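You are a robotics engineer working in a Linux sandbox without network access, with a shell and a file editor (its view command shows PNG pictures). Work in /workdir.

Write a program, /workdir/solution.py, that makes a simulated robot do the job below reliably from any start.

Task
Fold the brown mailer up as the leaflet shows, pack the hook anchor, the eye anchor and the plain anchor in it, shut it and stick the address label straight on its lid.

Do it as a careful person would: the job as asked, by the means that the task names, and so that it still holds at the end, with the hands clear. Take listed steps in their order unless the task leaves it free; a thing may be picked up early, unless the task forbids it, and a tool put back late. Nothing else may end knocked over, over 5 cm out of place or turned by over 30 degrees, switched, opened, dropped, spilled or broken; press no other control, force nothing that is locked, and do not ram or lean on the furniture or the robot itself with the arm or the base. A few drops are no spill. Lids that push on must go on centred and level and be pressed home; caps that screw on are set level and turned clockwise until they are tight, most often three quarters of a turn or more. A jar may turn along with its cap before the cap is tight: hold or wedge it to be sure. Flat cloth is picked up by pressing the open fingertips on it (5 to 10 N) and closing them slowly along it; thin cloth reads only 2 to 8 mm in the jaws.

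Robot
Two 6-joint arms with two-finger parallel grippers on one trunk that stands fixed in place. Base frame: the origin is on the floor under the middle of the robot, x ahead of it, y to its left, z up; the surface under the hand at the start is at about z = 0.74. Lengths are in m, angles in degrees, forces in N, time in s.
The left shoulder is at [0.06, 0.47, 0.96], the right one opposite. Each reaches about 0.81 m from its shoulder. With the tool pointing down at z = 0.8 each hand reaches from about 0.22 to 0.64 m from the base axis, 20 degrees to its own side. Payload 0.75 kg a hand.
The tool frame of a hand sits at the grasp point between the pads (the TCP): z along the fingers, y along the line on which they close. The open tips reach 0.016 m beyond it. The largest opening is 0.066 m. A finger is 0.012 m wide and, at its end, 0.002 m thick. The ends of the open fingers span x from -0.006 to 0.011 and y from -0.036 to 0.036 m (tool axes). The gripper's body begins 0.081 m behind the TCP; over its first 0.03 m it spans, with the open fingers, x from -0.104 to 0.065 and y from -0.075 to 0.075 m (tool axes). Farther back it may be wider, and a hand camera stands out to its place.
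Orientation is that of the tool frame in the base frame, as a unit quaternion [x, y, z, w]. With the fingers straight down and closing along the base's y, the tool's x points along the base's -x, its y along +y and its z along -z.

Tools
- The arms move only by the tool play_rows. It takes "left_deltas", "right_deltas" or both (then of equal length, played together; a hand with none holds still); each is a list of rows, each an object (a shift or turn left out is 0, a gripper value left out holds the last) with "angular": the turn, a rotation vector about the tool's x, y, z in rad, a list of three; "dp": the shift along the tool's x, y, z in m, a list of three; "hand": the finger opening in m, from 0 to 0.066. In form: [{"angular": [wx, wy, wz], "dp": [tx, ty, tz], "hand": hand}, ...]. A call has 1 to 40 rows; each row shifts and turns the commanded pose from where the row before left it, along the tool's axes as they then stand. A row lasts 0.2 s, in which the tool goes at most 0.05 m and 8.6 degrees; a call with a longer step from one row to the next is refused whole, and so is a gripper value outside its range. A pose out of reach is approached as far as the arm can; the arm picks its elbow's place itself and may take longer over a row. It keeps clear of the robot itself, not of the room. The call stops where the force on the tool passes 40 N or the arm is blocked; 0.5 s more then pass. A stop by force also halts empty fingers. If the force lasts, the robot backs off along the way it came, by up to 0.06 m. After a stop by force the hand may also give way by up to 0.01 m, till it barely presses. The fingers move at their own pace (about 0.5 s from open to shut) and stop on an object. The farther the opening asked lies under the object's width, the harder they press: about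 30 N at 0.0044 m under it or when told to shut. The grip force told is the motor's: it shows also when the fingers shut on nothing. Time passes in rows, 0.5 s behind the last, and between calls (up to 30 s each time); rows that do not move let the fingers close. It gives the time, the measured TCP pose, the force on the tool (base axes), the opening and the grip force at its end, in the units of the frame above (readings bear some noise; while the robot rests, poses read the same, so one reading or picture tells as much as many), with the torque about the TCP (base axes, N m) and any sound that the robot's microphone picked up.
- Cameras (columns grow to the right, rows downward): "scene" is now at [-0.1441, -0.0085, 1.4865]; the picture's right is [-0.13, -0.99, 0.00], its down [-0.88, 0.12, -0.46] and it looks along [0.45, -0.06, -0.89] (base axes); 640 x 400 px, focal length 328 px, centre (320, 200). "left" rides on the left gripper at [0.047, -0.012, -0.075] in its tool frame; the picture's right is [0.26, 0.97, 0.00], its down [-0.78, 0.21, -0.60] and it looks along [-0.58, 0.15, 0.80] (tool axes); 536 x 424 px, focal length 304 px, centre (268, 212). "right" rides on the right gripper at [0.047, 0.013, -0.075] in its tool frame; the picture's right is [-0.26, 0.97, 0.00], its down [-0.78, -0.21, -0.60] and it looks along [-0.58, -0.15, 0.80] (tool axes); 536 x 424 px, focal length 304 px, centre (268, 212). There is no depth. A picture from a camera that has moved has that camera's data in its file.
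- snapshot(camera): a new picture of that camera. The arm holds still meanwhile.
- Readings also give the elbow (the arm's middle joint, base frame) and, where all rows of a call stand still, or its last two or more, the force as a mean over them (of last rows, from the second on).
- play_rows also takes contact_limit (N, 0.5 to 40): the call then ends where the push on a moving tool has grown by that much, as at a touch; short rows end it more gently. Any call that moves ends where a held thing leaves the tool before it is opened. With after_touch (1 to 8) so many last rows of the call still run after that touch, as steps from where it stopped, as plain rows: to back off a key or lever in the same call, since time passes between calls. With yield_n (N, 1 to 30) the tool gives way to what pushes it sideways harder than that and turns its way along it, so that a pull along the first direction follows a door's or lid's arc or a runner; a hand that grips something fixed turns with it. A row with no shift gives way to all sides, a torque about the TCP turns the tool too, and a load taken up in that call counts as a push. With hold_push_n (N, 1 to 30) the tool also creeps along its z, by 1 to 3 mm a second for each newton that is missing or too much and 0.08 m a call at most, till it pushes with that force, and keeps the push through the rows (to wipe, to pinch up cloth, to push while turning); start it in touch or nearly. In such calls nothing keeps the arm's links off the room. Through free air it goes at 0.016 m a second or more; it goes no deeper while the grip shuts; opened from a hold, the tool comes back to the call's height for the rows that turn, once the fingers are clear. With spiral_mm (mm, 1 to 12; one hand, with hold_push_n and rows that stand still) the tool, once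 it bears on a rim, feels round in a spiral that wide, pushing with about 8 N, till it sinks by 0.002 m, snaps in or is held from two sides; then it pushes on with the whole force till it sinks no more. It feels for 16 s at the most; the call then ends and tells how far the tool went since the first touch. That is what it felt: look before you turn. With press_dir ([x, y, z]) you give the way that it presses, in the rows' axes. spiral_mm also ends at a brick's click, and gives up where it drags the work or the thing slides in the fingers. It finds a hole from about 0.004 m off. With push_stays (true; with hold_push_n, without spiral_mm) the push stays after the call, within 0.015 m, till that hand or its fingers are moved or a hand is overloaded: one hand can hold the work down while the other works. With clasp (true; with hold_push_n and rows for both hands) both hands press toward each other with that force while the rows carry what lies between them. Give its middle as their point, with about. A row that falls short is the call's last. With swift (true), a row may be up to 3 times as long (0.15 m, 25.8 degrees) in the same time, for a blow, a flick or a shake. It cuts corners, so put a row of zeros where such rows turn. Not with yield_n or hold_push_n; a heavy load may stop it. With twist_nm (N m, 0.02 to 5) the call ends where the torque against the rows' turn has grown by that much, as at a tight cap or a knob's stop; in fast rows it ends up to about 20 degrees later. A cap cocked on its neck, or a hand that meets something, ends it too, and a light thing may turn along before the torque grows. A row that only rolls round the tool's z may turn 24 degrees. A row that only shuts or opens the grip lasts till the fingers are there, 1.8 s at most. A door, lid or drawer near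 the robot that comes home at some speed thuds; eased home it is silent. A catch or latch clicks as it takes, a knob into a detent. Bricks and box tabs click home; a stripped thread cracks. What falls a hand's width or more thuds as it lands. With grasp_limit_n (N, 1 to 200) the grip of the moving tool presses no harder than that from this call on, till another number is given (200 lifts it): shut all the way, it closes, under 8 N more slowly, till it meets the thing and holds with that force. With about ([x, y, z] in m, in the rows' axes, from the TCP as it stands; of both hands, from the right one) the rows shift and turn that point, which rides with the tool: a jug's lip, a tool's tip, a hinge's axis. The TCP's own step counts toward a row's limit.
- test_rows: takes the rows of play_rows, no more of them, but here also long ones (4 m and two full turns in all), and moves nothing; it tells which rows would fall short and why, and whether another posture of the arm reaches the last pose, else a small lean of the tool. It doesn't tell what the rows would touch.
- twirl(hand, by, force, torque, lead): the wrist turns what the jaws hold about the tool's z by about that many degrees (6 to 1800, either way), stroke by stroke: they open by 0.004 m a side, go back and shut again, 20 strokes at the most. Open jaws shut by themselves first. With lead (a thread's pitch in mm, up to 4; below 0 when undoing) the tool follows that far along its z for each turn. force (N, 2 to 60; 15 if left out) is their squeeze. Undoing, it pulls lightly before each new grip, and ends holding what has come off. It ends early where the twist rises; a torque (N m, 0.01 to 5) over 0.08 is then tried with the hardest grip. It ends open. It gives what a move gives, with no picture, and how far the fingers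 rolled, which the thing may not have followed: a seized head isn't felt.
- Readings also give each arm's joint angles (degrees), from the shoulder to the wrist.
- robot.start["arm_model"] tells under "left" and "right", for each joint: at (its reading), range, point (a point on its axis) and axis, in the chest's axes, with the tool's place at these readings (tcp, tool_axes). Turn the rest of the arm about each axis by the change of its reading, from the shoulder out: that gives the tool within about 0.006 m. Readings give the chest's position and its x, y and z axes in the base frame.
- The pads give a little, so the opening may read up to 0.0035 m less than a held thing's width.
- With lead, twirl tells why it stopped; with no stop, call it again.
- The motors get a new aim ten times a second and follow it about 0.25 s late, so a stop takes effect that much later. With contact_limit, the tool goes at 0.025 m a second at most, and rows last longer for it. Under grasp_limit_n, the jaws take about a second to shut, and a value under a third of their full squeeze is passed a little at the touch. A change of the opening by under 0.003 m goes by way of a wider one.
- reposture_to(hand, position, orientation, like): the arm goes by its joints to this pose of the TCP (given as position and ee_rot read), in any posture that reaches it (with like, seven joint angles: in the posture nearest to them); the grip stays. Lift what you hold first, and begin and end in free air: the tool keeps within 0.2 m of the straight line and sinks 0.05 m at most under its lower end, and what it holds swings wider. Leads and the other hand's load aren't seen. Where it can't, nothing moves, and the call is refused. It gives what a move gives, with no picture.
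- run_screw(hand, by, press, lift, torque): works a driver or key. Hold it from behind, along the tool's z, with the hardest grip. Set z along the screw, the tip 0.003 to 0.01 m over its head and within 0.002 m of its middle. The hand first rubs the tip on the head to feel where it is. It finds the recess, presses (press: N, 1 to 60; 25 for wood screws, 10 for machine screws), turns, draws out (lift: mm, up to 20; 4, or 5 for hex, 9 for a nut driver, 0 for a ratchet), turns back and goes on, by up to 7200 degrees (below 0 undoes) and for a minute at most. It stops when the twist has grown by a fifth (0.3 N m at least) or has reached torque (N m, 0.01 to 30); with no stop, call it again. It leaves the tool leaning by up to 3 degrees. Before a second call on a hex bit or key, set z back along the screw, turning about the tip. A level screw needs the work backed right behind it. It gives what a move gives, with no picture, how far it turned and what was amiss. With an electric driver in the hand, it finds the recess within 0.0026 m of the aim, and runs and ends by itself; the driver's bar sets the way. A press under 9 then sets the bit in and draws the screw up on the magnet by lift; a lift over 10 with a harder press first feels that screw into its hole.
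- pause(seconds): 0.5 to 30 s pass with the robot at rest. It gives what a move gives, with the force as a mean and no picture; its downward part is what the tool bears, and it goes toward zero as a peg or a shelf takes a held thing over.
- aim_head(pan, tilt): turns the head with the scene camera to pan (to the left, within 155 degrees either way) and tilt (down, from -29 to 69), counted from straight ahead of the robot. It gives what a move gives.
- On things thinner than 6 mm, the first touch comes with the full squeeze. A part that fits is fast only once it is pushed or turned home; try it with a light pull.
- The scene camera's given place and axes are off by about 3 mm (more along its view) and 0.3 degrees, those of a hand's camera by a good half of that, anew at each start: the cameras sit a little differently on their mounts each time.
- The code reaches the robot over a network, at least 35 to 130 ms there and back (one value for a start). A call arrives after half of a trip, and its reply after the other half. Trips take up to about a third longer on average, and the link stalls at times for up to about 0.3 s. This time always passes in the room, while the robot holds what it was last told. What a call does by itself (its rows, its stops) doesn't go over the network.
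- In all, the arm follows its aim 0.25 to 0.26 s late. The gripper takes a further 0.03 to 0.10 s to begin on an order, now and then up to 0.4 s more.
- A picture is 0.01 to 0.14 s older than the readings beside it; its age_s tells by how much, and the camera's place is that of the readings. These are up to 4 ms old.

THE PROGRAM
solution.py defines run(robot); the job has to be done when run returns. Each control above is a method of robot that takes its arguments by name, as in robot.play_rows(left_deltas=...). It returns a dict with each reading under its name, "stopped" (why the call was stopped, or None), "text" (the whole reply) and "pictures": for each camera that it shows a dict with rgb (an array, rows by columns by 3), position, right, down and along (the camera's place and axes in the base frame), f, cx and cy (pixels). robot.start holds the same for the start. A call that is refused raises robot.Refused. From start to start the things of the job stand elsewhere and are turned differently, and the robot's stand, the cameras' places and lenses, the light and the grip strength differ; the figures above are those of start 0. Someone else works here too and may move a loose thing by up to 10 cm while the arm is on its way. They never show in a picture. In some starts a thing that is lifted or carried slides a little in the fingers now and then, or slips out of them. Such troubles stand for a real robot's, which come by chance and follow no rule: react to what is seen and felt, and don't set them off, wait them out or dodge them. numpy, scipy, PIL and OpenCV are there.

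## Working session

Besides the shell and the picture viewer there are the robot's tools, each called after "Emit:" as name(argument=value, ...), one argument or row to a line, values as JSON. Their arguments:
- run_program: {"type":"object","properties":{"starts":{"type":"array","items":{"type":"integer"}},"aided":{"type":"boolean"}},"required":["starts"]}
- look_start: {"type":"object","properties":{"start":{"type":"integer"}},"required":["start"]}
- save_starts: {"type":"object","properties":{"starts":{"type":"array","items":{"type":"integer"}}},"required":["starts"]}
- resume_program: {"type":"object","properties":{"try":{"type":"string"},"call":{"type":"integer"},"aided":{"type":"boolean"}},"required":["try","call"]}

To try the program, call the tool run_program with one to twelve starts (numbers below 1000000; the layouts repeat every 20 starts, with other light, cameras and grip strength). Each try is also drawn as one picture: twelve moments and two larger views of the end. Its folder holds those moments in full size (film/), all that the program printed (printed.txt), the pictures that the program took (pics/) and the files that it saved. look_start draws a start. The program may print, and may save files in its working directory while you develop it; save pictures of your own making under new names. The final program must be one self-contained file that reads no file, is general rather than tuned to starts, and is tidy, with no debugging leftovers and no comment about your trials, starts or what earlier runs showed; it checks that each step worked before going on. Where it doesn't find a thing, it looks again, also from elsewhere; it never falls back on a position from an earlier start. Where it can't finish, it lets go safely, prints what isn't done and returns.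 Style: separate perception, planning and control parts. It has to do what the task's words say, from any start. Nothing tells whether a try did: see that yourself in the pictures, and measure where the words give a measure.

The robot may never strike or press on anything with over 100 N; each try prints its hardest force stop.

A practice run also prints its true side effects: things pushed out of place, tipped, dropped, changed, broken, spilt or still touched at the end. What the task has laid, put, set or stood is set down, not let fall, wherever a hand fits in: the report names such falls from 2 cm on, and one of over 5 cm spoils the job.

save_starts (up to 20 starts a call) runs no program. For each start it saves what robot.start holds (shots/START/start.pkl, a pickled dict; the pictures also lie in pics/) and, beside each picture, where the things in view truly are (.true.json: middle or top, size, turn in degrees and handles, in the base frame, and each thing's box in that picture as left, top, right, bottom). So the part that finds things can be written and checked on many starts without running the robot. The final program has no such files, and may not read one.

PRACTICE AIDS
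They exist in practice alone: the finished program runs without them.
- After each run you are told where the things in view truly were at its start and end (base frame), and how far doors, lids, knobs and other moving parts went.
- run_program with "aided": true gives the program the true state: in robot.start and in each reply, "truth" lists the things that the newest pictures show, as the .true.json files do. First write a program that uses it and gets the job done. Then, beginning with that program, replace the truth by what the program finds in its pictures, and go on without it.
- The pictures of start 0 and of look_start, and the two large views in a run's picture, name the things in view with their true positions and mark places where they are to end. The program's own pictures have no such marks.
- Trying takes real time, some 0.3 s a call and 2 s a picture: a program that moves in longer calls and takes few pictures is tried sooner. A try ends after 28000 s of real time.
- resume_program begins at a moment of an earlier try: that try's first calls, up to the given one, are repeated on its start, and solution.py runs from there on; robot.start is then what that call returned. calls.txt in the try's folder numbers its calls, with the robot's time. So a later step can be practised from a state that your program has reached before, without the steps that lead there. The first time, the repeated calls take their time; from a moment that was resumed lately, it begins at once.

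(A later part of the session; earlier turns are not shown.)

```bash
cd /workdir; ls; wc -l src/*; cat mk.sh; cat src/a_geom.py
```

```text
__pycache__
dev
mk.sh
mont.py
old
pics
pr.sh
runs
shots
solution.py
src
start0
v
   308 src/a_geom.py
   460 src/b_percept.py
   131 src/b_things.py
   225 src/c_control.py
   600 src/c_plan.py
   596 src/e_job.py
   183 src/z_dev.py
  2503 total
#!/bin/bash
# usage: mk.sh "RESUME" "UNTIL"   |   mk.sh final
cd /workdir
cat src/a_geom.py src/b_percept.py src/b_things.py src/c_plan.py src/c_control.py src/e_job.py > solution.py
if [ "$1" != final ]; then cat src/z_dev.py >> solution.py; echo "RESUME=${1:-None}; UNTIL=${2:-None}; $3" >> solution.py; fi
python3 -m py_compile solution.py && wc -l solution.py
"""Folds a roll-end mailer, packs three anchors in it, shuts it and labels it.

Lengths are in mm and angles in degrees. The mailer's frame has its origin on the table
under the middle of the base, u (x) toward the lid, v (y) to the left and z up.
"""
import re
from collections import namedtuple
from copy import copy
from functools import partial
from itertools import product

import cv2
import numpy as np
from scipy import ndimage
from scipy.optimize import minimize
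from scipy.spatial.distance import cdist
from scipy.spatial.transform import Rotation

# ======================================================================================
# Geometry
# ======================================================================================

U, V, Z = np.eye(3)
LEFT, RIGHT, SCENE = 1, -1, 0
HAND = {LEFT: 'left', RIGHT: 'right'}
TABLE = 740.0


def vec(*values):
    return np.array(values, float)


def unit(v):
    return np.asarray(v, float) / np.linalg.norm(v)


def at_most(v, length):
    return v * min(1, length / max(np.linalg.norm(v), 1e-9))


def sin(angle):
    return np.sin(np.radians(angle))


def cos(angle):
    return np.cos(np.radians(angle))


def atan2(y, x):
    return np.degrees(np.arctan2(y, x))


def wrap(angle):
    return (angle + 180) % 360 - 180


def steps(start, end, most):
    """Evenly spaced values after start, up to and with end, at most `most` apart."""
    return np.linspace(start, end, max(1, int(np.ceil(abs(end - start) / most))) + 1)[1:]


def turn(axis, angle):
    """Rotation matrix about a unit axis."""
    cross = np.array([[0, -axis[2], axis[1]], [axis[2], 0, -axis[0]], [-axis[1], axis[0], 0]])
    return np.eye(3) + sin(angle) * cross + (1 - cos(angle)) * cross @ cross


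def rotvec(matrix):
    return Rotation.from_matrix(matrix).as_rotvec()


def from_rotvec(vector):
    return Rotation.from_rotvec(vector).as_matrix()


class Pose(namedtuple('Pose', 'p R')):
    """A place and an orientation; also the map from that frame to its parent's."""

    def __matmul__(self, other):
        return Pose(self.p + self.R @ other.p, self.R @ other.R)

    def __call__(self, points):
        return np.asarray(points, float) @ self.R.T + self.p

    @property
    def inv(self):
        return Pose(-self.R.T @ self.p, self.R.T)

    @property
    def yaw(self):
        return atan2(self.R[1, 0], self.R[0, 0])


WORLD = Pose(np.zeros(3), np.eye(3))


def planar(x, y, yaw=0, z=0):
    return Pose(vec(x, y, z), turn(Z, yaw))


def on_table(x, y, yaw=0, height=0):
    return planar(x, y, yaw, TABLE + height)


def hinged(point, axis, angle):
    """The motion that turns by angle about a line."""
    R = turn(axis, angle)
    return Pose(point - R @ point, R)


def between(a, b, share):
    return Pose(a.p + share * (b.p - a.p), a.R @ from_rotvec(share * rotvec(a.R.T @ b.R)))


def in_steps(poses, shift, spin):
    """Poses along a path, at most so many mm and degrees apart."""
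    result = list(poses[:1])
    for a, b in zip(poses, poses[1:]):
        count = max(np.linalg.norm(b.p - a.p) / shift,
                    np.degrees(np.linalg.norm(rotvec(a.R.T @ b.R))) / spin, 1e-6)
        result += [between(a, b, share) for share in steps(0, 1, 1 / count)]
    return result


class Block(namedtuple('Block', 'pose half top')):
    """An upright box on the table: the pose of its middle, its half sides and its height."""

    def distance(self, points):
        aside = (np.abs(self.pose.inv(points)[..., :2]) - self.half).max(-1)
        return np.maximum(aside, points[..., 2] - TABLE - self.top)


def tool(back, closing):
    """Hand orientation from the direction fingertip-to-wrist and the line of closing.

    The hand's camera lies on the side back x closing, its bulky housing opposite."""
    z = -unit(back)
    y = unit(closing - z * (closing @ z))
    return np.column_stack([np.cross(y, z), y, z])


def lean(toward, angle):
    """The vertical, leant by angle toward a level direction."""
    return cos(angle) * Z + sin(angle) * np.asarray(toward, float)


# ======================================================================================
# The arms' kinematics
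# ======================================================================================

TIP = vec(3.6, 0, 16)                   # the shut fingertips, from the TCP in tool axes
UPPER_ARM, FOREARM, WRIST_TO_TCP = vec(59.55, 0, 300), 300.0, 200.0
JOINT_LOW, JOINT_HIGH = vec(-175, -104, 14, -175, -105, -175), vec(175, 70, 178, 175, 126, 175)
JOINT_STIFFNESS = vec(48, 265, 240, 10.4, 37, 10.4)     # N m per radian


def shoulder(side):
    return vec(60, 470 * side, 960)


def chain(side, q):
    """Fingertip pose, and each joint's place and axis, at joint angles q."""
    p, R, joints = shoulder(side), np.eye(3), []
    links = (0 * Z, UPPER_ARM, FOREARM * Z, 0 * Z, 0 * Z, WRIST_TO_TCP * Z + TIP)
    for axis, angle, link in zip((-side * Z, V, V, -side * Z, V, -side * Z), q, links):
        joints.append((p, R @ axis))
        R = R @ turn(axis, angle)
        p = p + R @ link
    return Pose(p, R), joints


def forward(side, q):
    return chain(side, q)[0]


def jacobian(side, q):
    """Fingertip shift per radian of each joint."""
    tip, joints = chain(side, q)
    return np.column_stack([np.cross(axis, tip.p - p) for p, axis in joints])


def give(side, q, force):
    """How far the soft joints yield when the fingertips exert a force."""
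    return np.degrees(jacobian(side, q).T @ force / 1000 / JOINT_STIFFNESS)


def postures(side, pose):
    """Joint angles for a fingertip pose, by the sign of the wrist's bend; none if too far."""
    wrist = pose(-TIP - WRIST_TO_TCP * Z) - shoulder(side)
    upper, kink = np.linalg.norm(UPPER_ARM), atan2(UPPER_ARM[0], UPPER_ARM[2])
    bend = (wrist @ wrist - upper ** 2 - FOREARM ** 2) / (2 * upper * FOREARM)
    if abs(bend) > 1:
        return {}
    bend = np.degrees(np.arccos(bend))
    yaw = atan2(wrist[1], wrist[0])
    lift = (atan2(np.hypot(*wrist[:2]), wrist[2]) - kink
            - atan2(FOREARM * sin(bend), upper + FOREARM * cos(bend)))
    M = (turn(Z, yaw) @ turn(V, lift + bend + kink)).T @ pose.R
    q = vec(-side * yaw, lift, bend + kink, -side * atan2(M[1, 2], M[0, 2]),
            np.degrees(np.arccos(np.clip(M[2, 2], -1, 1))), -side * atan2(M[2, 1], -M[2, 0]))
    return {1: q, -1: wrap(q + vec(0, 0, 0, 180, -2 * q[4], 180))}


def allowed(q, margin=0):
    return q is not None and (q > JOINT_LOW + margin).all() and (q < JOINT_HIGH - margin).all()


def inverse(side, pose, near):
    """Joint angles for a fingertip pose, in the posture next to `near`; None if too far."""
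    options = [near + wrap(q - near) for q in postures(side, pose).values()]
    return min(options, key=lambda q: np.abs(q - near).sum(), default=None)


def follow(side, q, poses, margin=0):
    """The joint angles after going straight through the poses; None if the arm can't."""
    for pose in in_steps(poses, 30, 8):
        last, q = q, inverse(side, pose, q)
        if not allowed(q, margin) or np.abs(q - last).max() > 35:
            return None
    return q


def hand_points(gap):
    """Points all over a hand, from its fingertips."""
    slices = [(-5 - 0.36 * s, 5 + 0.36 * s, gap / 2 + 2 + 0.46 * s, s) for s in range(0, 61, 12)]
    slices += [(-34, 25, 75, 92), (-34, 25, 75, 122), (-106, -30, 35, 100), (-106, -30, 35, 150),
               (25, 60, 25, 80), (-34, 30, 45, 170)]
    return np.array([(x, y, -s) for low, high, half, s in slices
                     for x in np.linspace(low, high, 3) for y in np.linspace(-half, half, 5)])


# ======================================================================================
# The mailer
# ======================================================================================

CARD = 3.0
WALL_U, EAR_V, SIDE_V, WING_V = 56.5, 95.0, 98.3, 87.0     # creases of the flat blank
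TOP_V, INNER_V, INNER_END = 156.5, 163.2, 218.5
LID_U, FLAP_U, FLAP_END = 114.6, 223.7, 275.5
FRONT, BACK = -1, 1
WALLS = {FRONT: 'front', BACK: 'back'}

Panel = namedtuple('Panel', 'parent point axis outline')


def build_panels():
    """Every panel's parent, crease and outline (u, v) in the flat blank, parents first."""
    panels = {}

    def add(name, parent, point, outward, outline):
        panels[name] = Panel(parent, vec(*point, CARD / 2), np.cross(outward, Z),
                             np.array(outline, float))

    def mirrored(half):
        return half + [(u, -v) for u, v in reversed(half)]

    add('base', None, (0, 0), U, mirrored([(-WALL_U, SIDE_V), (WALL_U, SIDE_V)]))
    add('front', 'base', (-WALL_U, 0), -U, mirrored(
        [(-104, 0.1), (-107, 7.5), (-LID_U, 10.5), (-LID_U, EAR_V), (-WALL_U, EAR_V)]))
    add('back', 'base', (WALL_U, 0), U, mirrored([(WALL_U, EAR_V), (LID_U, EAR_V)]))
    add('lid', 'back', (LID_U, 0), U, mirrored([(LID_U, WING_V), (FLAP_U, WING_V)]))
    add('flap', 'lid', (FLAP_U, 0), U, mirrored(
        [(FLAP_U, 82), (253.5, 82), (262, 80.3), (269, 75.5), (273.8, 68.5), (FLAP_END, 60)]))
    ear = [(59, EAR_V), (59, 144), (63, 148), (96.5, 148), (110.5, 123), (112.5, EAR_V)]
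    wing = [(118, WING_V), (121, 100), (128, 111), (140, 123), (152, 131), (163, 135.5),
            (200, 135.5), (216, WING_V)]
    for side in (LEFT, RIGHT):
        def strip(v0, half0, v1, half1):
            return [(-half0, side * v0), (-half1, side * v1), (half1, side * v1),
                    (half0, side * v0)]

        for end, wall in WALLS.items():
            add(('ear', end, side), wall, (0, side * EAR_V), side * V,
                [(end * u, side * v) for u, v in ear])
        add(('wing', side), 'lid', (0, side * WING_V), side * V, [(u, side * v) for u, v in wing])
        add(('outer', side), 'base', (0, side * SIDE_V), side * V,
            strip(SIDE_V, 57.5, TOP_V, 57.5))
        add(('top', side), ('outer', side), (0, side * TOP_V), side * V,
            strip(TOP_V, 57.5, INNER_V, 54))
        add(('inner', side), ('top', side), (0, side * INNER_V), side * V,
            strip(INNER_V, 54, INNER_END, 52))
    return panels


PANELS = build_panels()
NAMES = list(PANELS)


def lineage(name):
    """A panel and those by which it hangs on the base."""
    return [] if name is None else [name] + lineage(PANELS[name].parent)


def children(name):
    return [other for other in NAMES if PANELS[other].parent == name]


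def fold(angles):
    """For each panel, the motion from the flat blank to where these angles put it."""
    places = {}
    for name, panel in PANELS.items():
        places[name] = (places.get(panel.parent, WORLD)
                        @ hinged(panel.point, panel.axis, angles.get(name, 0)))
    return places


def folded(name, angles):
    return fold(angles)[name]
```

```bash
cd /workdir; cat src/b_percept.py
```

```text
# ======================================================================================
# Perception: pictures, and the mailer in them
# ======================================================================================

FINGER_SLICES = (((-5.5, 5.5), (0, 2), -0.5), ((-10, 7.5), (0, 7), 12), ((-22, 16), (2, 19), 45),
                 ((-30, 20), (4, 38), 62), ((-30, 20), (6, 46), 85))


class View:
    """A picture with its camera, whose pose is in the base frame."""

    def __init__(self, picture):
        axes = np.column_stack([picture[key] for key in ('right', 'down', 'along')])
        self.pose = Pose(1000 * vec(*picture['position']), Rotation.from_matrix(axes).as_matrix())
        self.f, self.centre = picture['f'], vec(picture['cx'], picture['cy']) - 0.5
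        self.rgb = np.asarray(picture['rgb'])[..., :3].astype(np.float32)
        log = np.log(self.rgb + 6)
        self.light = log.mean(2)
        self.warmth = log[..., 0] - log[..., 2]
        smooth, tint = (cv2.GaussianBlur(x, (0, 0), 1) for x in (self.rgb, self.warmth))
        dark = smooth.max(2) < 75
        black = dark & (tint < np.percentile(tint[dark], 35) + 0.3) if dark.any() else dark
        black = cv2.morphologyEx(black.astype(np.uint8), cv2.MORPH_OPEN, np.ones((4, 4)))
        self.robot = cv2.dilate(black, np.ones((7, 7))).astype(np.float32)

    def cover_fingers(self, mount, gap):
        """Marks where a hand's camera sees its own fingers."""
        for flip in (1, -1):
            corners = [(x, flip * (gap / 2 + y), -back)
                       for xs, ys, back in FINGER_SLICES for x in xs for y in ys]
            pixels = np.clip(self.pixels(mount.inv(corners)), -4000, 4000).astype(np.int32)
            cv2.fillConvexPoly(self.robot, cv2.convexHull(pixels), 1)

    def pixels(self, points):
        """Pixels of points given in the camera's frame."""
        return points[..., :2] / np.maximum(points[..., 2:], 1) * self.f + self.centre

    def project(self, points):
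        return self.pixels(self.pose.inv(points))

    def rays(self, pixels):
        pixels = np.asarray(pixels, float)
        rays = np.concatenate([(pixels - self.centre) / self.f, np.ones_like(pixels[..., :1])], -1)
        return rays @ self.pose.R.T

    def cast(self, pixels, height):
        """Where the rays through pixels meet a level plane."""
        rays = self.rays(pixels)
        return self.pose.p + rays * (height - self.pose.p[2]) / rays[..., 2:]

    @staticmethod
    def sample(image, pixels, outside=np.nan):
        flat = pixels.reshape(len(pixels), -1, 2).astype(np.float32)
        values = cv2.remap(np.asarray(image, np.float32), flat[..., 0], flat[..., 1],
                           cv2.INTER_LINEAR, borderValue=(outside,) * 4)
        return values.reshape(pixels.shape[:-1] + image.shape[2:])


def build_marks():
    """The lines of each panel: (start, end, whether it is the panel's crease)."""
    marks = {name: [] for name in PANELS}
    for name, panel in PANELS.items():
        creases = [other for key, other in PANELS.items() if name in (key, other.parent)
                   and other.parent is not None]
        outline = np.c_[panel.outline, np.full(len(panel.outline), CARD / 2)]
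        if np.cross(outline, np.roll(outline, -1, 0))[:, 2].sum() < 0:
            outline = outline[::-1]
        for a, b in zip(outline, np.roll(outline, -1, 0)):
            on = [c for c in creases
                  if np.abs(np.cross(np.array([a, b]) - c.point, c.axis)).max() < 0.1]
            if not on or on[0] is panel:
                marks[name].append((a, b, bool(on)))
    return marks


MARKS = build_marks()


def within(outline, points, margin):
    """Which points lie inside a convex outline, or within margin of it."""
    hull = cv2.convexHull(outline.astype(np.float32))[:, 0]
    sides = np.roll(hull, -1, 0) - hull
    normals = sides[:, ::-1] * [1, -1] / np.linalg.norm(sides, axis=1, keepdims=True)
    return ((points[:, None, :2] - hull) * normals).sum(2).max(1) < margin


class Sketch:
    """Short pieces of the mailer's lines that a camera sees; `seen` is the mailer's pose
    in the camera's frame."""

    def __init__(self, view, seen, angles, panels=NAMES):
        self.pitch = np.clip(7000 / np.linalg.norm(seen.p), 8, 14)
        eye, places = seen.inv.p, fold(angles)
        rows = [row for name in panels for mark in MARKS[name]
                for row in self.cut(view, seen @ places[name], name, angles.get(name, 0), *mark)]
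        self.count = len(rows)
        if rows:
            self.owner, self.beside, self.flat, self.along, self.scored = map(np.array, zip(*rows))
            shown = ~self.hidden(self.place(self.flat, angles), eye, places)
            for key in ('owner', 'beside', 'flat', 'along', 'scored'):
                setattr(self, key, getattr(self, key)[shown])
            self.count = int(shown.sum())

    def cut(self, view, seen, name, angle, a, b, crease):
        """The pieces of one line, moved out to where it shows on the thick card."""
        along, sight = unit(b - a), seen.inv.p - (a + b) / 2
        outward, offset = np.cross(along, Z), np.sign(sight[2]) * Z
        if crease and angle > 12:
            inside = turn(PANELS[name].axis, -angle / 2) @ Z
            hollow = min(sight[2], sight @ turn(PANELS[name].axis, -angle) @ Z) > 0
            offset = inside / max(cos(angle / 2), 0.5) if hollow else -1.2 * inside
        elif abs(sight[2]) < 0.08 * np.linalg.norm(sight) and sight @ outward < 0:
            return []
        dense = np.linspace(a, b, int(np.linalg.norm(b - a)) + 2) + CARD / 2 * offset
        local = seen(dense)
        pixels = view.pixels(local)
        walked = np.r_[0, np.cumsum(np.linalg.norm(np.diff(pixels, axis=0), axis=1))]
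        count = min(int(walked[-1] / self.pitch + 0.6), len(dense))
        middles = np.searchsorted(walked, (np.arange(count) + 0.5) * walked[-1] / max(count, 1))
        beside = NAMES.index(PANELS[name].parent if crease else name)
        return [(NAMES.index(name), beside, dense[i], along, crease and angle <= 12)
                for i in np.unique(middles)
                if local[i, 2] > 30 and (np.abs(pixels[i] / view.centre - 1) < 1).all()]

    def hidden(self, points, eye, places):
        result = np.zeros(len(points), bool)
        for index, name in enumerate(NAMES):
            p, e = (places[name].inv(x) - CARD / 2 * Z for x in (points, eye))
            crosses = (p[:, 2] * e[2] < 0) & (self.owner != index) & (self.beside != index)
            p = p[crosses]
            result[crosses] |= within(PANELS[name].outline,
                                      p + (e - p) * p[:, 2:] / (p[:, 2:] - e[2]), 1.5)
        return result

    def place(self, flat, angles):
        points, places = np.empty_like(flat), fold(angles)
        for index in np.unique(self.owner):
            points[self.owner == index] = places[NAMES[index]](flat[self.owner == index])
        return points


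def saturated(x):
    return x ** 2 / (1 + x ** 2)


class Probes(Sketch):
    """A sketch with the lines that the picture shows within `reach` pixels of each piece."""

    MOST_LINES = 10

    def __init__(self, view, seen, angles, reach, panels=NAMES):
        super().__init__(view, seen, angles, panels)
        self.view = view
        if not self.count:
            return

        def pixels(flat):
            return view.pixels(seen(self.place(flat, angles)))

        self.origin = pixels(self.flat)
        tangent = pixels(self.flat + 0.5 * self.along) - self.origin
        tangent /= np.linalg.norm(tangent, axis=1, keepdims=True)
        self.normal = tangent @ [[0, 1], [-1, 0]]
        outward = pixels(self.flat + np.cross(self.along, Z)) - self.origin
        self.normal *= np.where((outward * self.normal).sum(1) < 0, -1, 1)[:, None]
        rim = pixels(self.flat * [1, 1, -1] + CARD * Z) - self.origin
        shows_rim = ((rim * self.normal).sum(1) > 1.5) & (self.owner == self.beside)
        self.noise = np.hypot(0.8, 0.6 * view.f / seen(self.place(self.flat, angles))[:, 2])
        self.across = np.arange(-reach - 6, reach + 6.1, 0.5)
        grid = (self.origin[:, None, None] + self.across[:, None, None] * self.normal[:, None, None]
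                + np.linspace(-0.43, 0.43, 7)[:, None] * self.pitch * tangent[:, None, None])
        self.free = ndimage.minimum_filter1d(view.sample(view.robot, grid, 1).max(2) < 0.5, 5, 1)
        strength = self.respond(grid, shows_rim) * self.free
        best = np.argsort(-strength, 1)[:, :self.MOST_LINES]
        self.offsets, self.strength = self.across[best], np.take_along_axis(strength, best, 1)

    def respond(self, grid, shows_rim):
        """0 to 1 across each piece: how much it looks like a scored line, or like an edge."""
        light, warmth = (self.view.sample(image, grid, 0).mean(2)
                         for image in (self.view.light, self.view.warmth))
        scale = self.pitch / 14
        line = (ndimage.gaussian_filter1d(light, 7 * scale, 1)
                - ndimage.gaussian_filter1d(light, 2 * scale, 1))
        step, tint = (ndimage.gaussian_filter1d(x, 2.2 * scale, 1, order=1) for x in (light, warmth))
        step = np.where(shows_rim[:, None] & (step > 0), 0, step)
        raw = np.where(self.scored[:, None], line / 0.02, np.hypot(step / 0.012, tint / 0.010))
        return ((raw == ndimage.maximum_filter1d(raw, 5, 1)) & (raw > 0.3)) * saturated(raw)

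    def shifts(self, seen, angles):
        """How far each piece lies from where it was probed, across its line."""
        pixels = self.view.pixels(seen(self.place(self.flat, angles)))
        return ((pixels - self.origin) * self.normal).sum(1)

    def nearness(self, shifts, spread):
        return self.strength * np.exp(-0.5 * ((self.offsets - shifts[..., None]) / spread[:, None]) ** 2)

    def scores(self, shifts, slack=1.2):
        """How well each piece lies on a line; NaN where the picture can't tell."""
        index = np.clip(np.searchsorted(self.across, shifts), 0, len(self.across) - 1)
        return np.where(self.free[np.arange(self.count), index],
                        self.nearness(shifts, slack * self.noise).max(-1), np.nan)


def nudged(pose, x):
    """A pose shifted by x[:3] and turned by x[3:6] in its own axes."""
    return pose @ Pose(x[:3], from_rotvec(np.radians(x[3:6])))


def slope(function, x, h=0.01):
    base = function(x)
    return np.column_stack([(function(x + h * e) - base) / h for e in np.eye(len(x))])


CHANCE = 0.3        # the score of a piece that lies anywhere
Fit = namedtuple('Fit', 'x information score pieces merit panels')


def found(fit):
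    return fit.score > 0.55 and fit.merit > 7


def track(view, seen, angles, prior, loose=(), panels=NAMES):
    """Fits the mailer to a picture: a nudge of `seen`, then changes of the loose creases.

    `prior` is the covariance of these. Many guesses drawn from it are let settle on the
    lines near them; the best one is probed anew."""
    def state(x):
        changed = {name: angles.get(name, 0) + d for name, d in zip(loose, x[6:])}
        return nudged(seen, x), {**angles, **changed}

    x, stiffness, random = np.zeros(len(prior)), np.linalg.inv(prior), np.random.default_rng(0)
    for reach, count, share in ((60, 150, 1.2), (20, 40, 0.3), (6, 1, 0)):
        probes = Probes(view, *state(x), reach, panels)
        if probes.count < 6:
            return Fit(x, 0 * prior, 0, 0, 0, {})
        J = slope(lambda y: probes.shifts(*state(y)), x)
        guesses = x + random.multivariate_normal(0 * x, share ** 2 * prior, count)
        guesses[0] = x
        for blur in np.geomspace(reach / 7, 0.3, 9):
            spread = np.hypot(blur, probes.noise)
            near = probes.nearness((guesses - x) @ J.T, spread)
            total = near.sum(2)
            aim = (near * probes.offsets).sum(2) / np.maximum(total, 1e-9) + J @ x
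            weighted = J.T * (total / (total + 0.15) / (1.3 * spread) ** 2)[:, None]
            information = weighted @ J
            guesses = np.linalg.solve(information + stiffness, weighted @ aim[..., None])[..., 0]
        scores = probes.scores((guesses - x) @ J.T)
        merits = np.nansum(scores - CHANCE, 1) - 0.4 * (guesses @ stiffness * guesses).sum(1)
        best = np.argmax(merits)
        x = guesses[best]
    scores, shown = scores[best], np.isfinite(scores[best])
    swung = np.where(probes.owner == probes.beside, probes.owner, probes.beside)
    return Fit(x, information[best], scores[shown].sum() / max(shown.sum(), 1), shown.sum(), merits[best],
               {name: scores[shown & (swung == index)] for index, name in enumerate(NAMES)})


def belies(fit, name):
    """Whether the picture lacks the lines of a panel that should be in view."""
    scores = fit.panels[name]
    return len(scores) >= 4 and scores.mean() < 0.35


def scan(view, seen, angles, name):
    """The angle at which a crease puts its panel best on the picture's lines, or None."""
    index, merits = NAMES.index(name), {}
    for angle in range(-20, 126, 4):
        probes = Probes(view, seen, {**angles, name: angle}, 10, [name, *children(name)])
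        if probes.count:
            scores = probes.scores(np.zeros(probes.count), 2)[probes.beside == index]
            merits[angle] = np.nansum(scores - 1.4 * CHANCE)
    best = max(merits, key=merits.get, default=None)
    return best if merits and merits[best] > 1.2 else None


def line_maps(view, count):
    """For `count` directions, how near each pixel is to a line that runs that way."""
    maps = []
    y, x = np.mgrid[-7:8, -7:8]
    for angle in np.arange(count) * 180 / count:
        along, across = x * cos(angle) + y * sin(angle), y * cos(angle) - x * sin(angle)
        narrow, wide = (np.exp(-(along / 3) ** 2 / 2 - (across / s) ** 2 / 2) for s in (0.7, 2))
        narrow, wide = narrow / narrow.sum(), wide / wide.sum()
        line = cv2.filter2D(view.light, -1, wide - narrow)
        step = cv2.filter2D(view.light, -1, narrow * across)
        maps.append(saturated(np.hypot(np.maximum(line, 0) / 0.015, step / 0.025)))
    maps = np.array(maps)
    maps = np.maximum(maps - maps.mean(0), 0)
    maps = [cv2.GaussianBlur(cv2.dilate(m, np.ones((3, 3))), (0, 0), 0.8) for m in maps]
    return [(m - cv2.GaussianBlur(m, (0, 0), 6)) * (1 - view.robot) for m in maps]


def sweep(view, around, angles, reach, spin, panels, count=4):
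    """The likeliest places of the mailer within `reach` mm and `spin` degrees of one."""
    maps, rated = line_maps(view, 12), []
    shifts = np.mgrid[-reach:reach + 1:8, -reach:reach + 1:8, 0:1].reshape(3, -1).T
    for yaw in np.arange(-spin, spin + 1, 5):
        place = around @ planar(0, 0, yaw)
        sketch = Sketch(view, view.pose.inv @ place, angles, panels)
        points = place(sketch.place(sketch.flat, angles))
        tangent = (view.project(place(sketch.place(sketch.flat + sketch.along, angles)))
                   - view.project(points))
        ways = np.round(atan2(tangent[:, 1], tangent[:, 0]) / 180 * len(maps)) % len(maps)
        total = sum(view.sample(maps[int(way)], view.project(shifts[:, None] + points[ways == way]),
                                0).sum(1) for way in np.unique(ways))
        rated.append((total.max(), Pose(place.p + shifts[np.argmax(total)], place.R)))
    return [place for _, place in sorted(rated, key=lambda item: -item[0])[:count]]


def nominal_mount(side):
    """A hand camera's pose from the fingertips."""
    axes = [[0.2563 * side, 0.9666, 0], [-0.7754, 0.2059 * side, -0.597],
            [-0.577, 0.1528 * side, 0.8023]]
    return Pose(vec(43.6, -12.45 * side, -91.5), Rotation.from_matrix(np.transpose(axes)).as_matrix())


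FINGER_OUTLINE = np.array([[6.8, 40.4, -11.5], [5.1, 32.9, 0.5], [-4.95, 32.6, -0.2],
                           [-9.65, 33.95, -12.2]])


def measure_mount(view, side):
    """Where a hand camera truly sits, from the outline of the open fingertips."""
    nominal = nominal_mount(side)
    light = cv2.GaussianBlur(np.exp(view.light), (0, 0), 1.2)

    def misfit(shift):
        total = 0
        for flip in (1, -1):
            corners = view.pixels(Pose(nominal.p + shift, nominal.R).inv(FINGER_OUTLINE * [1, flip, 1]))
            for a, b in zip(corners, corners[1:]):
                normal = unit(b - a) @ [[0, 1], [-1, 0]]
                normal *= np.sign((a - corners.mean(0)) @ normal)
                line = np.linspace(a, b, 9)[1:-1]
                outer, inner = view.sample(light, np.array([line + normal, line - normal]), 0)
                total += np.mean(outer - inner)
        return 0.2 * shift @ shift - total

    guesses = np.mgrid[-3:4:1.5, -3:4:1.5, -3:4:3].reshape(3, -1).T
    best = minimize(misfit, min(guesses, key=misfit) + 0.3, method='Powell', options={'xtol': 0.01})
    return Pose(nominal.p + best.x, nominal.R)


SURE, UNKNOWN = 5, 90       # doubts about a crease's angle
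TOPS = [('top', side) for side in HAND]     # too narrow to be looked for by themselves
CREEP = 2                   # how far a bent crease may move between two looks


class Belief:
    """A Kalman filter over both arms' joint offsets, the mailer's place (x, y, z, yaw) and
    the error of the scene camera's pose; and the angles of the mailer's creases."""

    OFFSETS = {LEFT: slice(0, 6), RIGHT: slice(6, 12), SCENE: slice(16, 22)}

    def __init__(self):
        self.x = np.r_[np.zeros(14), TABLE, np.zeros(7)]
        self.P = np.diag(np.r_[[0.6, 0.6, 0.6, 2.5, 2, 3] * 2, 0, 0, 2, 0, 3, 3, 5, [0.3] * 3] ** 2)
        self.mount = {side: nominal_mount(side) for side in HAND}
        self.angles = dict.fromkeys(NAMES, 0.0)
        self.doubts = dict.fromkeys(NAMES, 0.0)

    def offsets(self, side):
        return self.x[self.OFFSETS[side]].copy()

    @staticmethod
    def place_of(x):
        return Pose(x[12:15].copy(), turn(Z, x[15]))

    @property
    def place(self):
        return self.place_of(self.x)

    def put(self, pose, shift, spin):
        """The mailer is about at this pose, give or take so many mm and degrees."""
        self.x[[12, 13, 15]] = pose.p[0], pose.p[1], pose.yaw
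        self.P[[12, 13, 15], [12, 13, 15]] += vec(shift, shift, spin) ** 2

    def doubt(self, shift, spin):
        self.put(self.place, shift, spin)

    def camera(self, side, reading, x=None):
        """A camera's true pose, from its arm's joint angles or the scene camera's read pose."""
        offsets = (self.x if x is None else x)[self.OFFSETS[side]]
        if side == SCENE:
            return nudged(reading, offsets)
        return forward(side, reading + offsets) @ self.mount[side]

    def expect(self, name, angle, doubt):
        """A crease is about at this angle; with a doubt of UNKNOWN it may be anywhere."""
        self.angles[name], self.doubts[name] = angle, doubt

    def known(self):
        """The panels whose places are known."""
        return [name for name in NAMES if all(self.doubts[n] < UNKNOWN for n in lineage(name))]

    def see(self, view, side, reading):
        """Takes in a picture; tells whether the mailer is found in it.

        A crease that is not where it was expected is looked for at all angles."""
        for name, doubt in self.doubts.items():
            self.doubts[name] = doubt and max(doubt, CREEP)
        fit, accept = self.fit(view, side, reading)
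        belied = [name for name in self.known() if self.doubts[name] >= SURE and name not in TOPS
                  and (not found(fit) or belies(fit, name))]
        if belied:
            self.doubts.update(dict.fromkeys(belied, UNKNOWN))
            fit, accept = self.fit(view, side, reading)
        if not found(fit):
            return False
        accept()
        seen, before = self.camera(side, reading).inv @ self.place, self.known()
        for name in NAMES if side != SCENE else ():
            if self.doubts[name] == UNKNOWN and PANELS[name].parent in self.known():
                angle = scan(view, seen, self.angles, name)
                if angle is not None:
                    self.expect(name, angle, SURE)
        if self.known() != before:
            self.fit(view, side, reading)[1]()
        return True

    def fit(self, view, side, reading):
        """The mailer's fit to a picture, and a function that takes it into the belief."""
        loose = [name for name in self.known() if self.doubts[name]]
        P = self.P.copy()
        if side != SCENE:
            joints = np.arange(len(P))[self.OFFSETS[side]]
            P[joints, joints] += vec(0.05, 0.06, 0.06, 0.15, 0.12, 0.15) ** 2
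        seen = self.camera(side, reading).inv @ self.place

        def nudge(x):
            change = seen.inv @ self.camera(side, reading, x).inv @ self.place_of(x)
            return np.r_[change.p, np.degrees(rotvec(change.R))]

        H = slope(nudge, self.x)
        prior = np.diag(np.r_[np.zeros(6), [self.doubts[name] for name in loose]] ** 2)
        prior[:6, :6] = H @ P @ H.T + np.diag([0.1] * 3 + [0.01] * 3)
        fit = track(view, seen, self.angles, prior, loose, self.known())

        def accept():
            gain = P @ H.T @ np.linalg.inv(prior[:6, :6])
            after = np.linalg.inv(np.linalg.inv(prior) + fit.information)
            self.x = self.x + gain @ fit.x[:6]
            self.P = P - gain @ (prior - after)[:6, :6] @ gain.T
            for name, change, variance in zip(loose, fit.x[6:], np.diag(after)[6:]):
                self.expect(name, self.angles[name] + change, np.sqrt(variance))

        return fit, accept

    def search(self, view, around, reach, spin):
        """Looks for the mailer all around a pose, in the scene camera's picture."""
        reading, view.pose = view.pose, self.camera(SCENE, view.pose)
        fits = [(track(view, view.pose.inv @ place, self.angles, np.diag(vec(6, 6, 2, 0.3, 0.3, 3) ** 2),
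                       panels=self.known()), place)
                for place in sweep(view, around, self.angles, reach, spin, self.known())]
        fit, place = max(fits, key=lambda pair: pair[0].merit)
        view.pose = reading
        if not found(fit):
            return False
        self.put(nudged(place, fit.x), 8, 3)
        return self.see(view, SCENE, reading)
```

```bash
cd /workdir; cat src/b_things.py
```

```text
# ======================================================================================
# Perception: the tray, the anchors and the label
# ======================================================================================

def ramp(x, low, high):
    return np.clip((x - low) / (high - low), 0, 1).astype(np.float32)


class Colours:
    """How much each pixel looks like one material or another, with the wood as reference."""

    def __init__(self, view):
        log = np.log(cv2.GaussianBlur(view.rgb, (0, 0), 0.6) + 6)
        warmth, green, light = log @ [1, 0, -1], log @ [-0.65, 1, -0.35], log @ [0, 1, 0]
        wood = (warmth > 0.2) & (warmth < 0.85) & (light > np.log(70)) & (np.abs(green) < 0.08)
        wood = wood if wood.any() else light > 0
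        warmth, green, light = (x - np.median(x[wood]) for x in (warmth, green, light))
        neutral = ramp(-warmth, 0.15, 0.35) * (1 - ramp(-warmth, 1.1, 1.3))
        self.orange = ramp(warmth, 0.25, 0.45) * ramp(-green, 0.02, 0.07)
        self.brass = ramp(green, -0.09, 0.1) * ramp(warmth, -0.3, -0.1) * ramp(light, -1.8, -1.4)
        self.silver = neutral * ramp(light, -0.85, -0.55)
        self.white = neutral * ramp(light, -0.15, 0.15)
        self.dark = neutral * ramp(-light, 0.2, 0.5)


def block(x, y, x0, x1, half):
    return (x > x0) & (x < x1) & (np.abs(y) < half)


def bolt(x, y):
    """An anchor without ring, about the point where it is gripped; its head lies along x."""
    return block(x, y, -33, 27, 7) | block(x, y, 27, 38, 10) | block(x, y, 38, 48, 5)


def ringed_bolt(x, y):
    return bolt(x, y) | (np.abs(np.hypot(x - 65, y) - 14.5) < 4)


def label(x, y):
    """The label about its middle; its free end on the feeder lies along -x."""
    return block(x, y, -40, 40, 27.5)


def feeder_top(x, y):
    return block(x, y, -16, 102, 60)


Anchor = namedtuple('Anchor', 'name metal shape length')
ANCHORS = (Anchor('hook', 'brass', ringed_bolt, 116), Anchor('eye', 'silver', ringed_bolt, 116),
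           Anchor('plain', 'silver', bolt, 80))
GRIP = 33.0             # from an anchor's tip to where it is gripped
FEEDER_TOP, TRAY_RIM = 75.0, 16.0


def pattern(shape, step, ground=None):
    """Weights on a grid: 1 in all on a shape, -1 in all on its ground or else around it."""
    cells = np.arange(-round(120 / step), round(120 / step) + 1) * step
    x, y = np.meshgrid(cells, cells, indexing='ij')
    on = shape(x, y)
    distance = ndimage.distance_transform_edt(~on) * step
    off = ground(x, y) & ~on if ground else (distance > 0) & (distance < 7)
    weights = on / on.sum() - off / off.sum()
    rows, columns = (np.flatnonzero(weights.any(axis)) for axis in (1, 0))
    return (weights[rows[0]:rows[-1] + 1, columns[0]:columns[-1] + 1].astype(np.float32),
            cells[[rows[0], columns[0]]])


def match(view, evidence, weights, around, reach, turns, step):
    """The best fit of a pattern in the plane of `around`, and its score."""
    weights, corner = weights
    slack, best = int(reach / step), (-np.inf, around)
    cells = [corner[k] + step * np.arange(-slack, weights.shape[k] + slack) for k in (0, 1)]
    grid = np.stack(np.meshgrid(*cells, [0], indexing='ij'), -1)[:, :, 0]
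    for angle in turns:
        frame = around @ planar(0, 0, angle)
        image = view.sample(evidence, view.project(frame(grid)), 0)
        _, score, _, (j, i) = cv2.minMaxLoc(cv2.matchTemplate(image, weights, cv2.TM_CCORR))
        if score > best[0]:
            best = score, Pose(frame(step * vec(i - slack, j - slack, 0)), frame.R)
    return best


def spot(view, evidence, shape, around, reach, spin, ground=None):
    """Finds a flat shape within `reach` mm and `spin` degrees of a pose: (score, pose)."""
    _, rough = match(view, evidence, pattern(shape, 3, ground), around, reach,
                     np.arange(-spin, spin + 1, 6), 3)
    return match(view, evidence, pattern(shape, 0.75, ground), rough, 5, np.arange(-6, 6.1, 0.75), 0.75)


def find_tray(view):
    """The block that the tray takes up."""
    orange = cv2.morphologyEx((Colours(view).orange > 0.5).astype(np.uint8), cv2.MORPH_CLOSE,
                              np.ones((5, 5)))
    outlines, _ = cv2.findContours(orange, cv2.RETR_EXTERNAL, cv2.CHAIN_APPROX_SIMPLE)
    if not outlines:
        return None
    corners = view.cast(max(outlines, key=cv2.contourArea)[:, 0], TABLE + 12)[:, :2]
    middle, size, yaw = cv2.minAreaRect(corners.astype(np.float32))
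    if min(size) < 140 or max(size) > 280:
        return None
    return Block(on_table(*middle, yaw), vec(*size) / 2, TRAY_RIM)


def find_feeder(view, around=on_table(420, 0, 0, FEEDER_TOP), reach=450, spin=180):
    """The pose of the label on its feeder."""
    colours = Colours(view)
    score, pose = spot(view, colours.white - colours.dark, label, around, reach, spin, feeder_top)
    return pose if score > 1.2 else None


def find_anchor(view, anchor, around, reach, shun=()):
    """How sure an anchor is, and its pose: on the level of `around`, not in a shunned block."""
    evidence = getattr(Colours(view), anchor.metal)
    width = int(42 * view.f / np.linalg.norm(around.p - view.pose.p))
    evidence = cv2.morphologyEx(evidence, cv2.MORPH_TOPHAT, np.ones((width, width)))
    points = view.cast(np.indices(evidence.shape)[::-1].transpose(1, 2, 0), around.p[2])
    allowed = np.linalg.norm(points - around.p, axis=2) < reach + 85
    for place in shun:
        allowed &= place.distance(points) > 0
    score, pose = spot(view, evidence * allowed, anchor.shape, around, reach, 180)
    return score, spot(view, evidence, bolt, pose, 3, 6)[1]


def find_label(view, planes, reach, spin):
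    """The label's pose in the one of these planes where it fits best; None if in none."""
    white = Colours(view).white
    score, pose = max((spot(view, white, label, plane, reach, spin) for plane in planes),
                      key=lambda found: found[0])
    return pose if score > 0.55 else None
```

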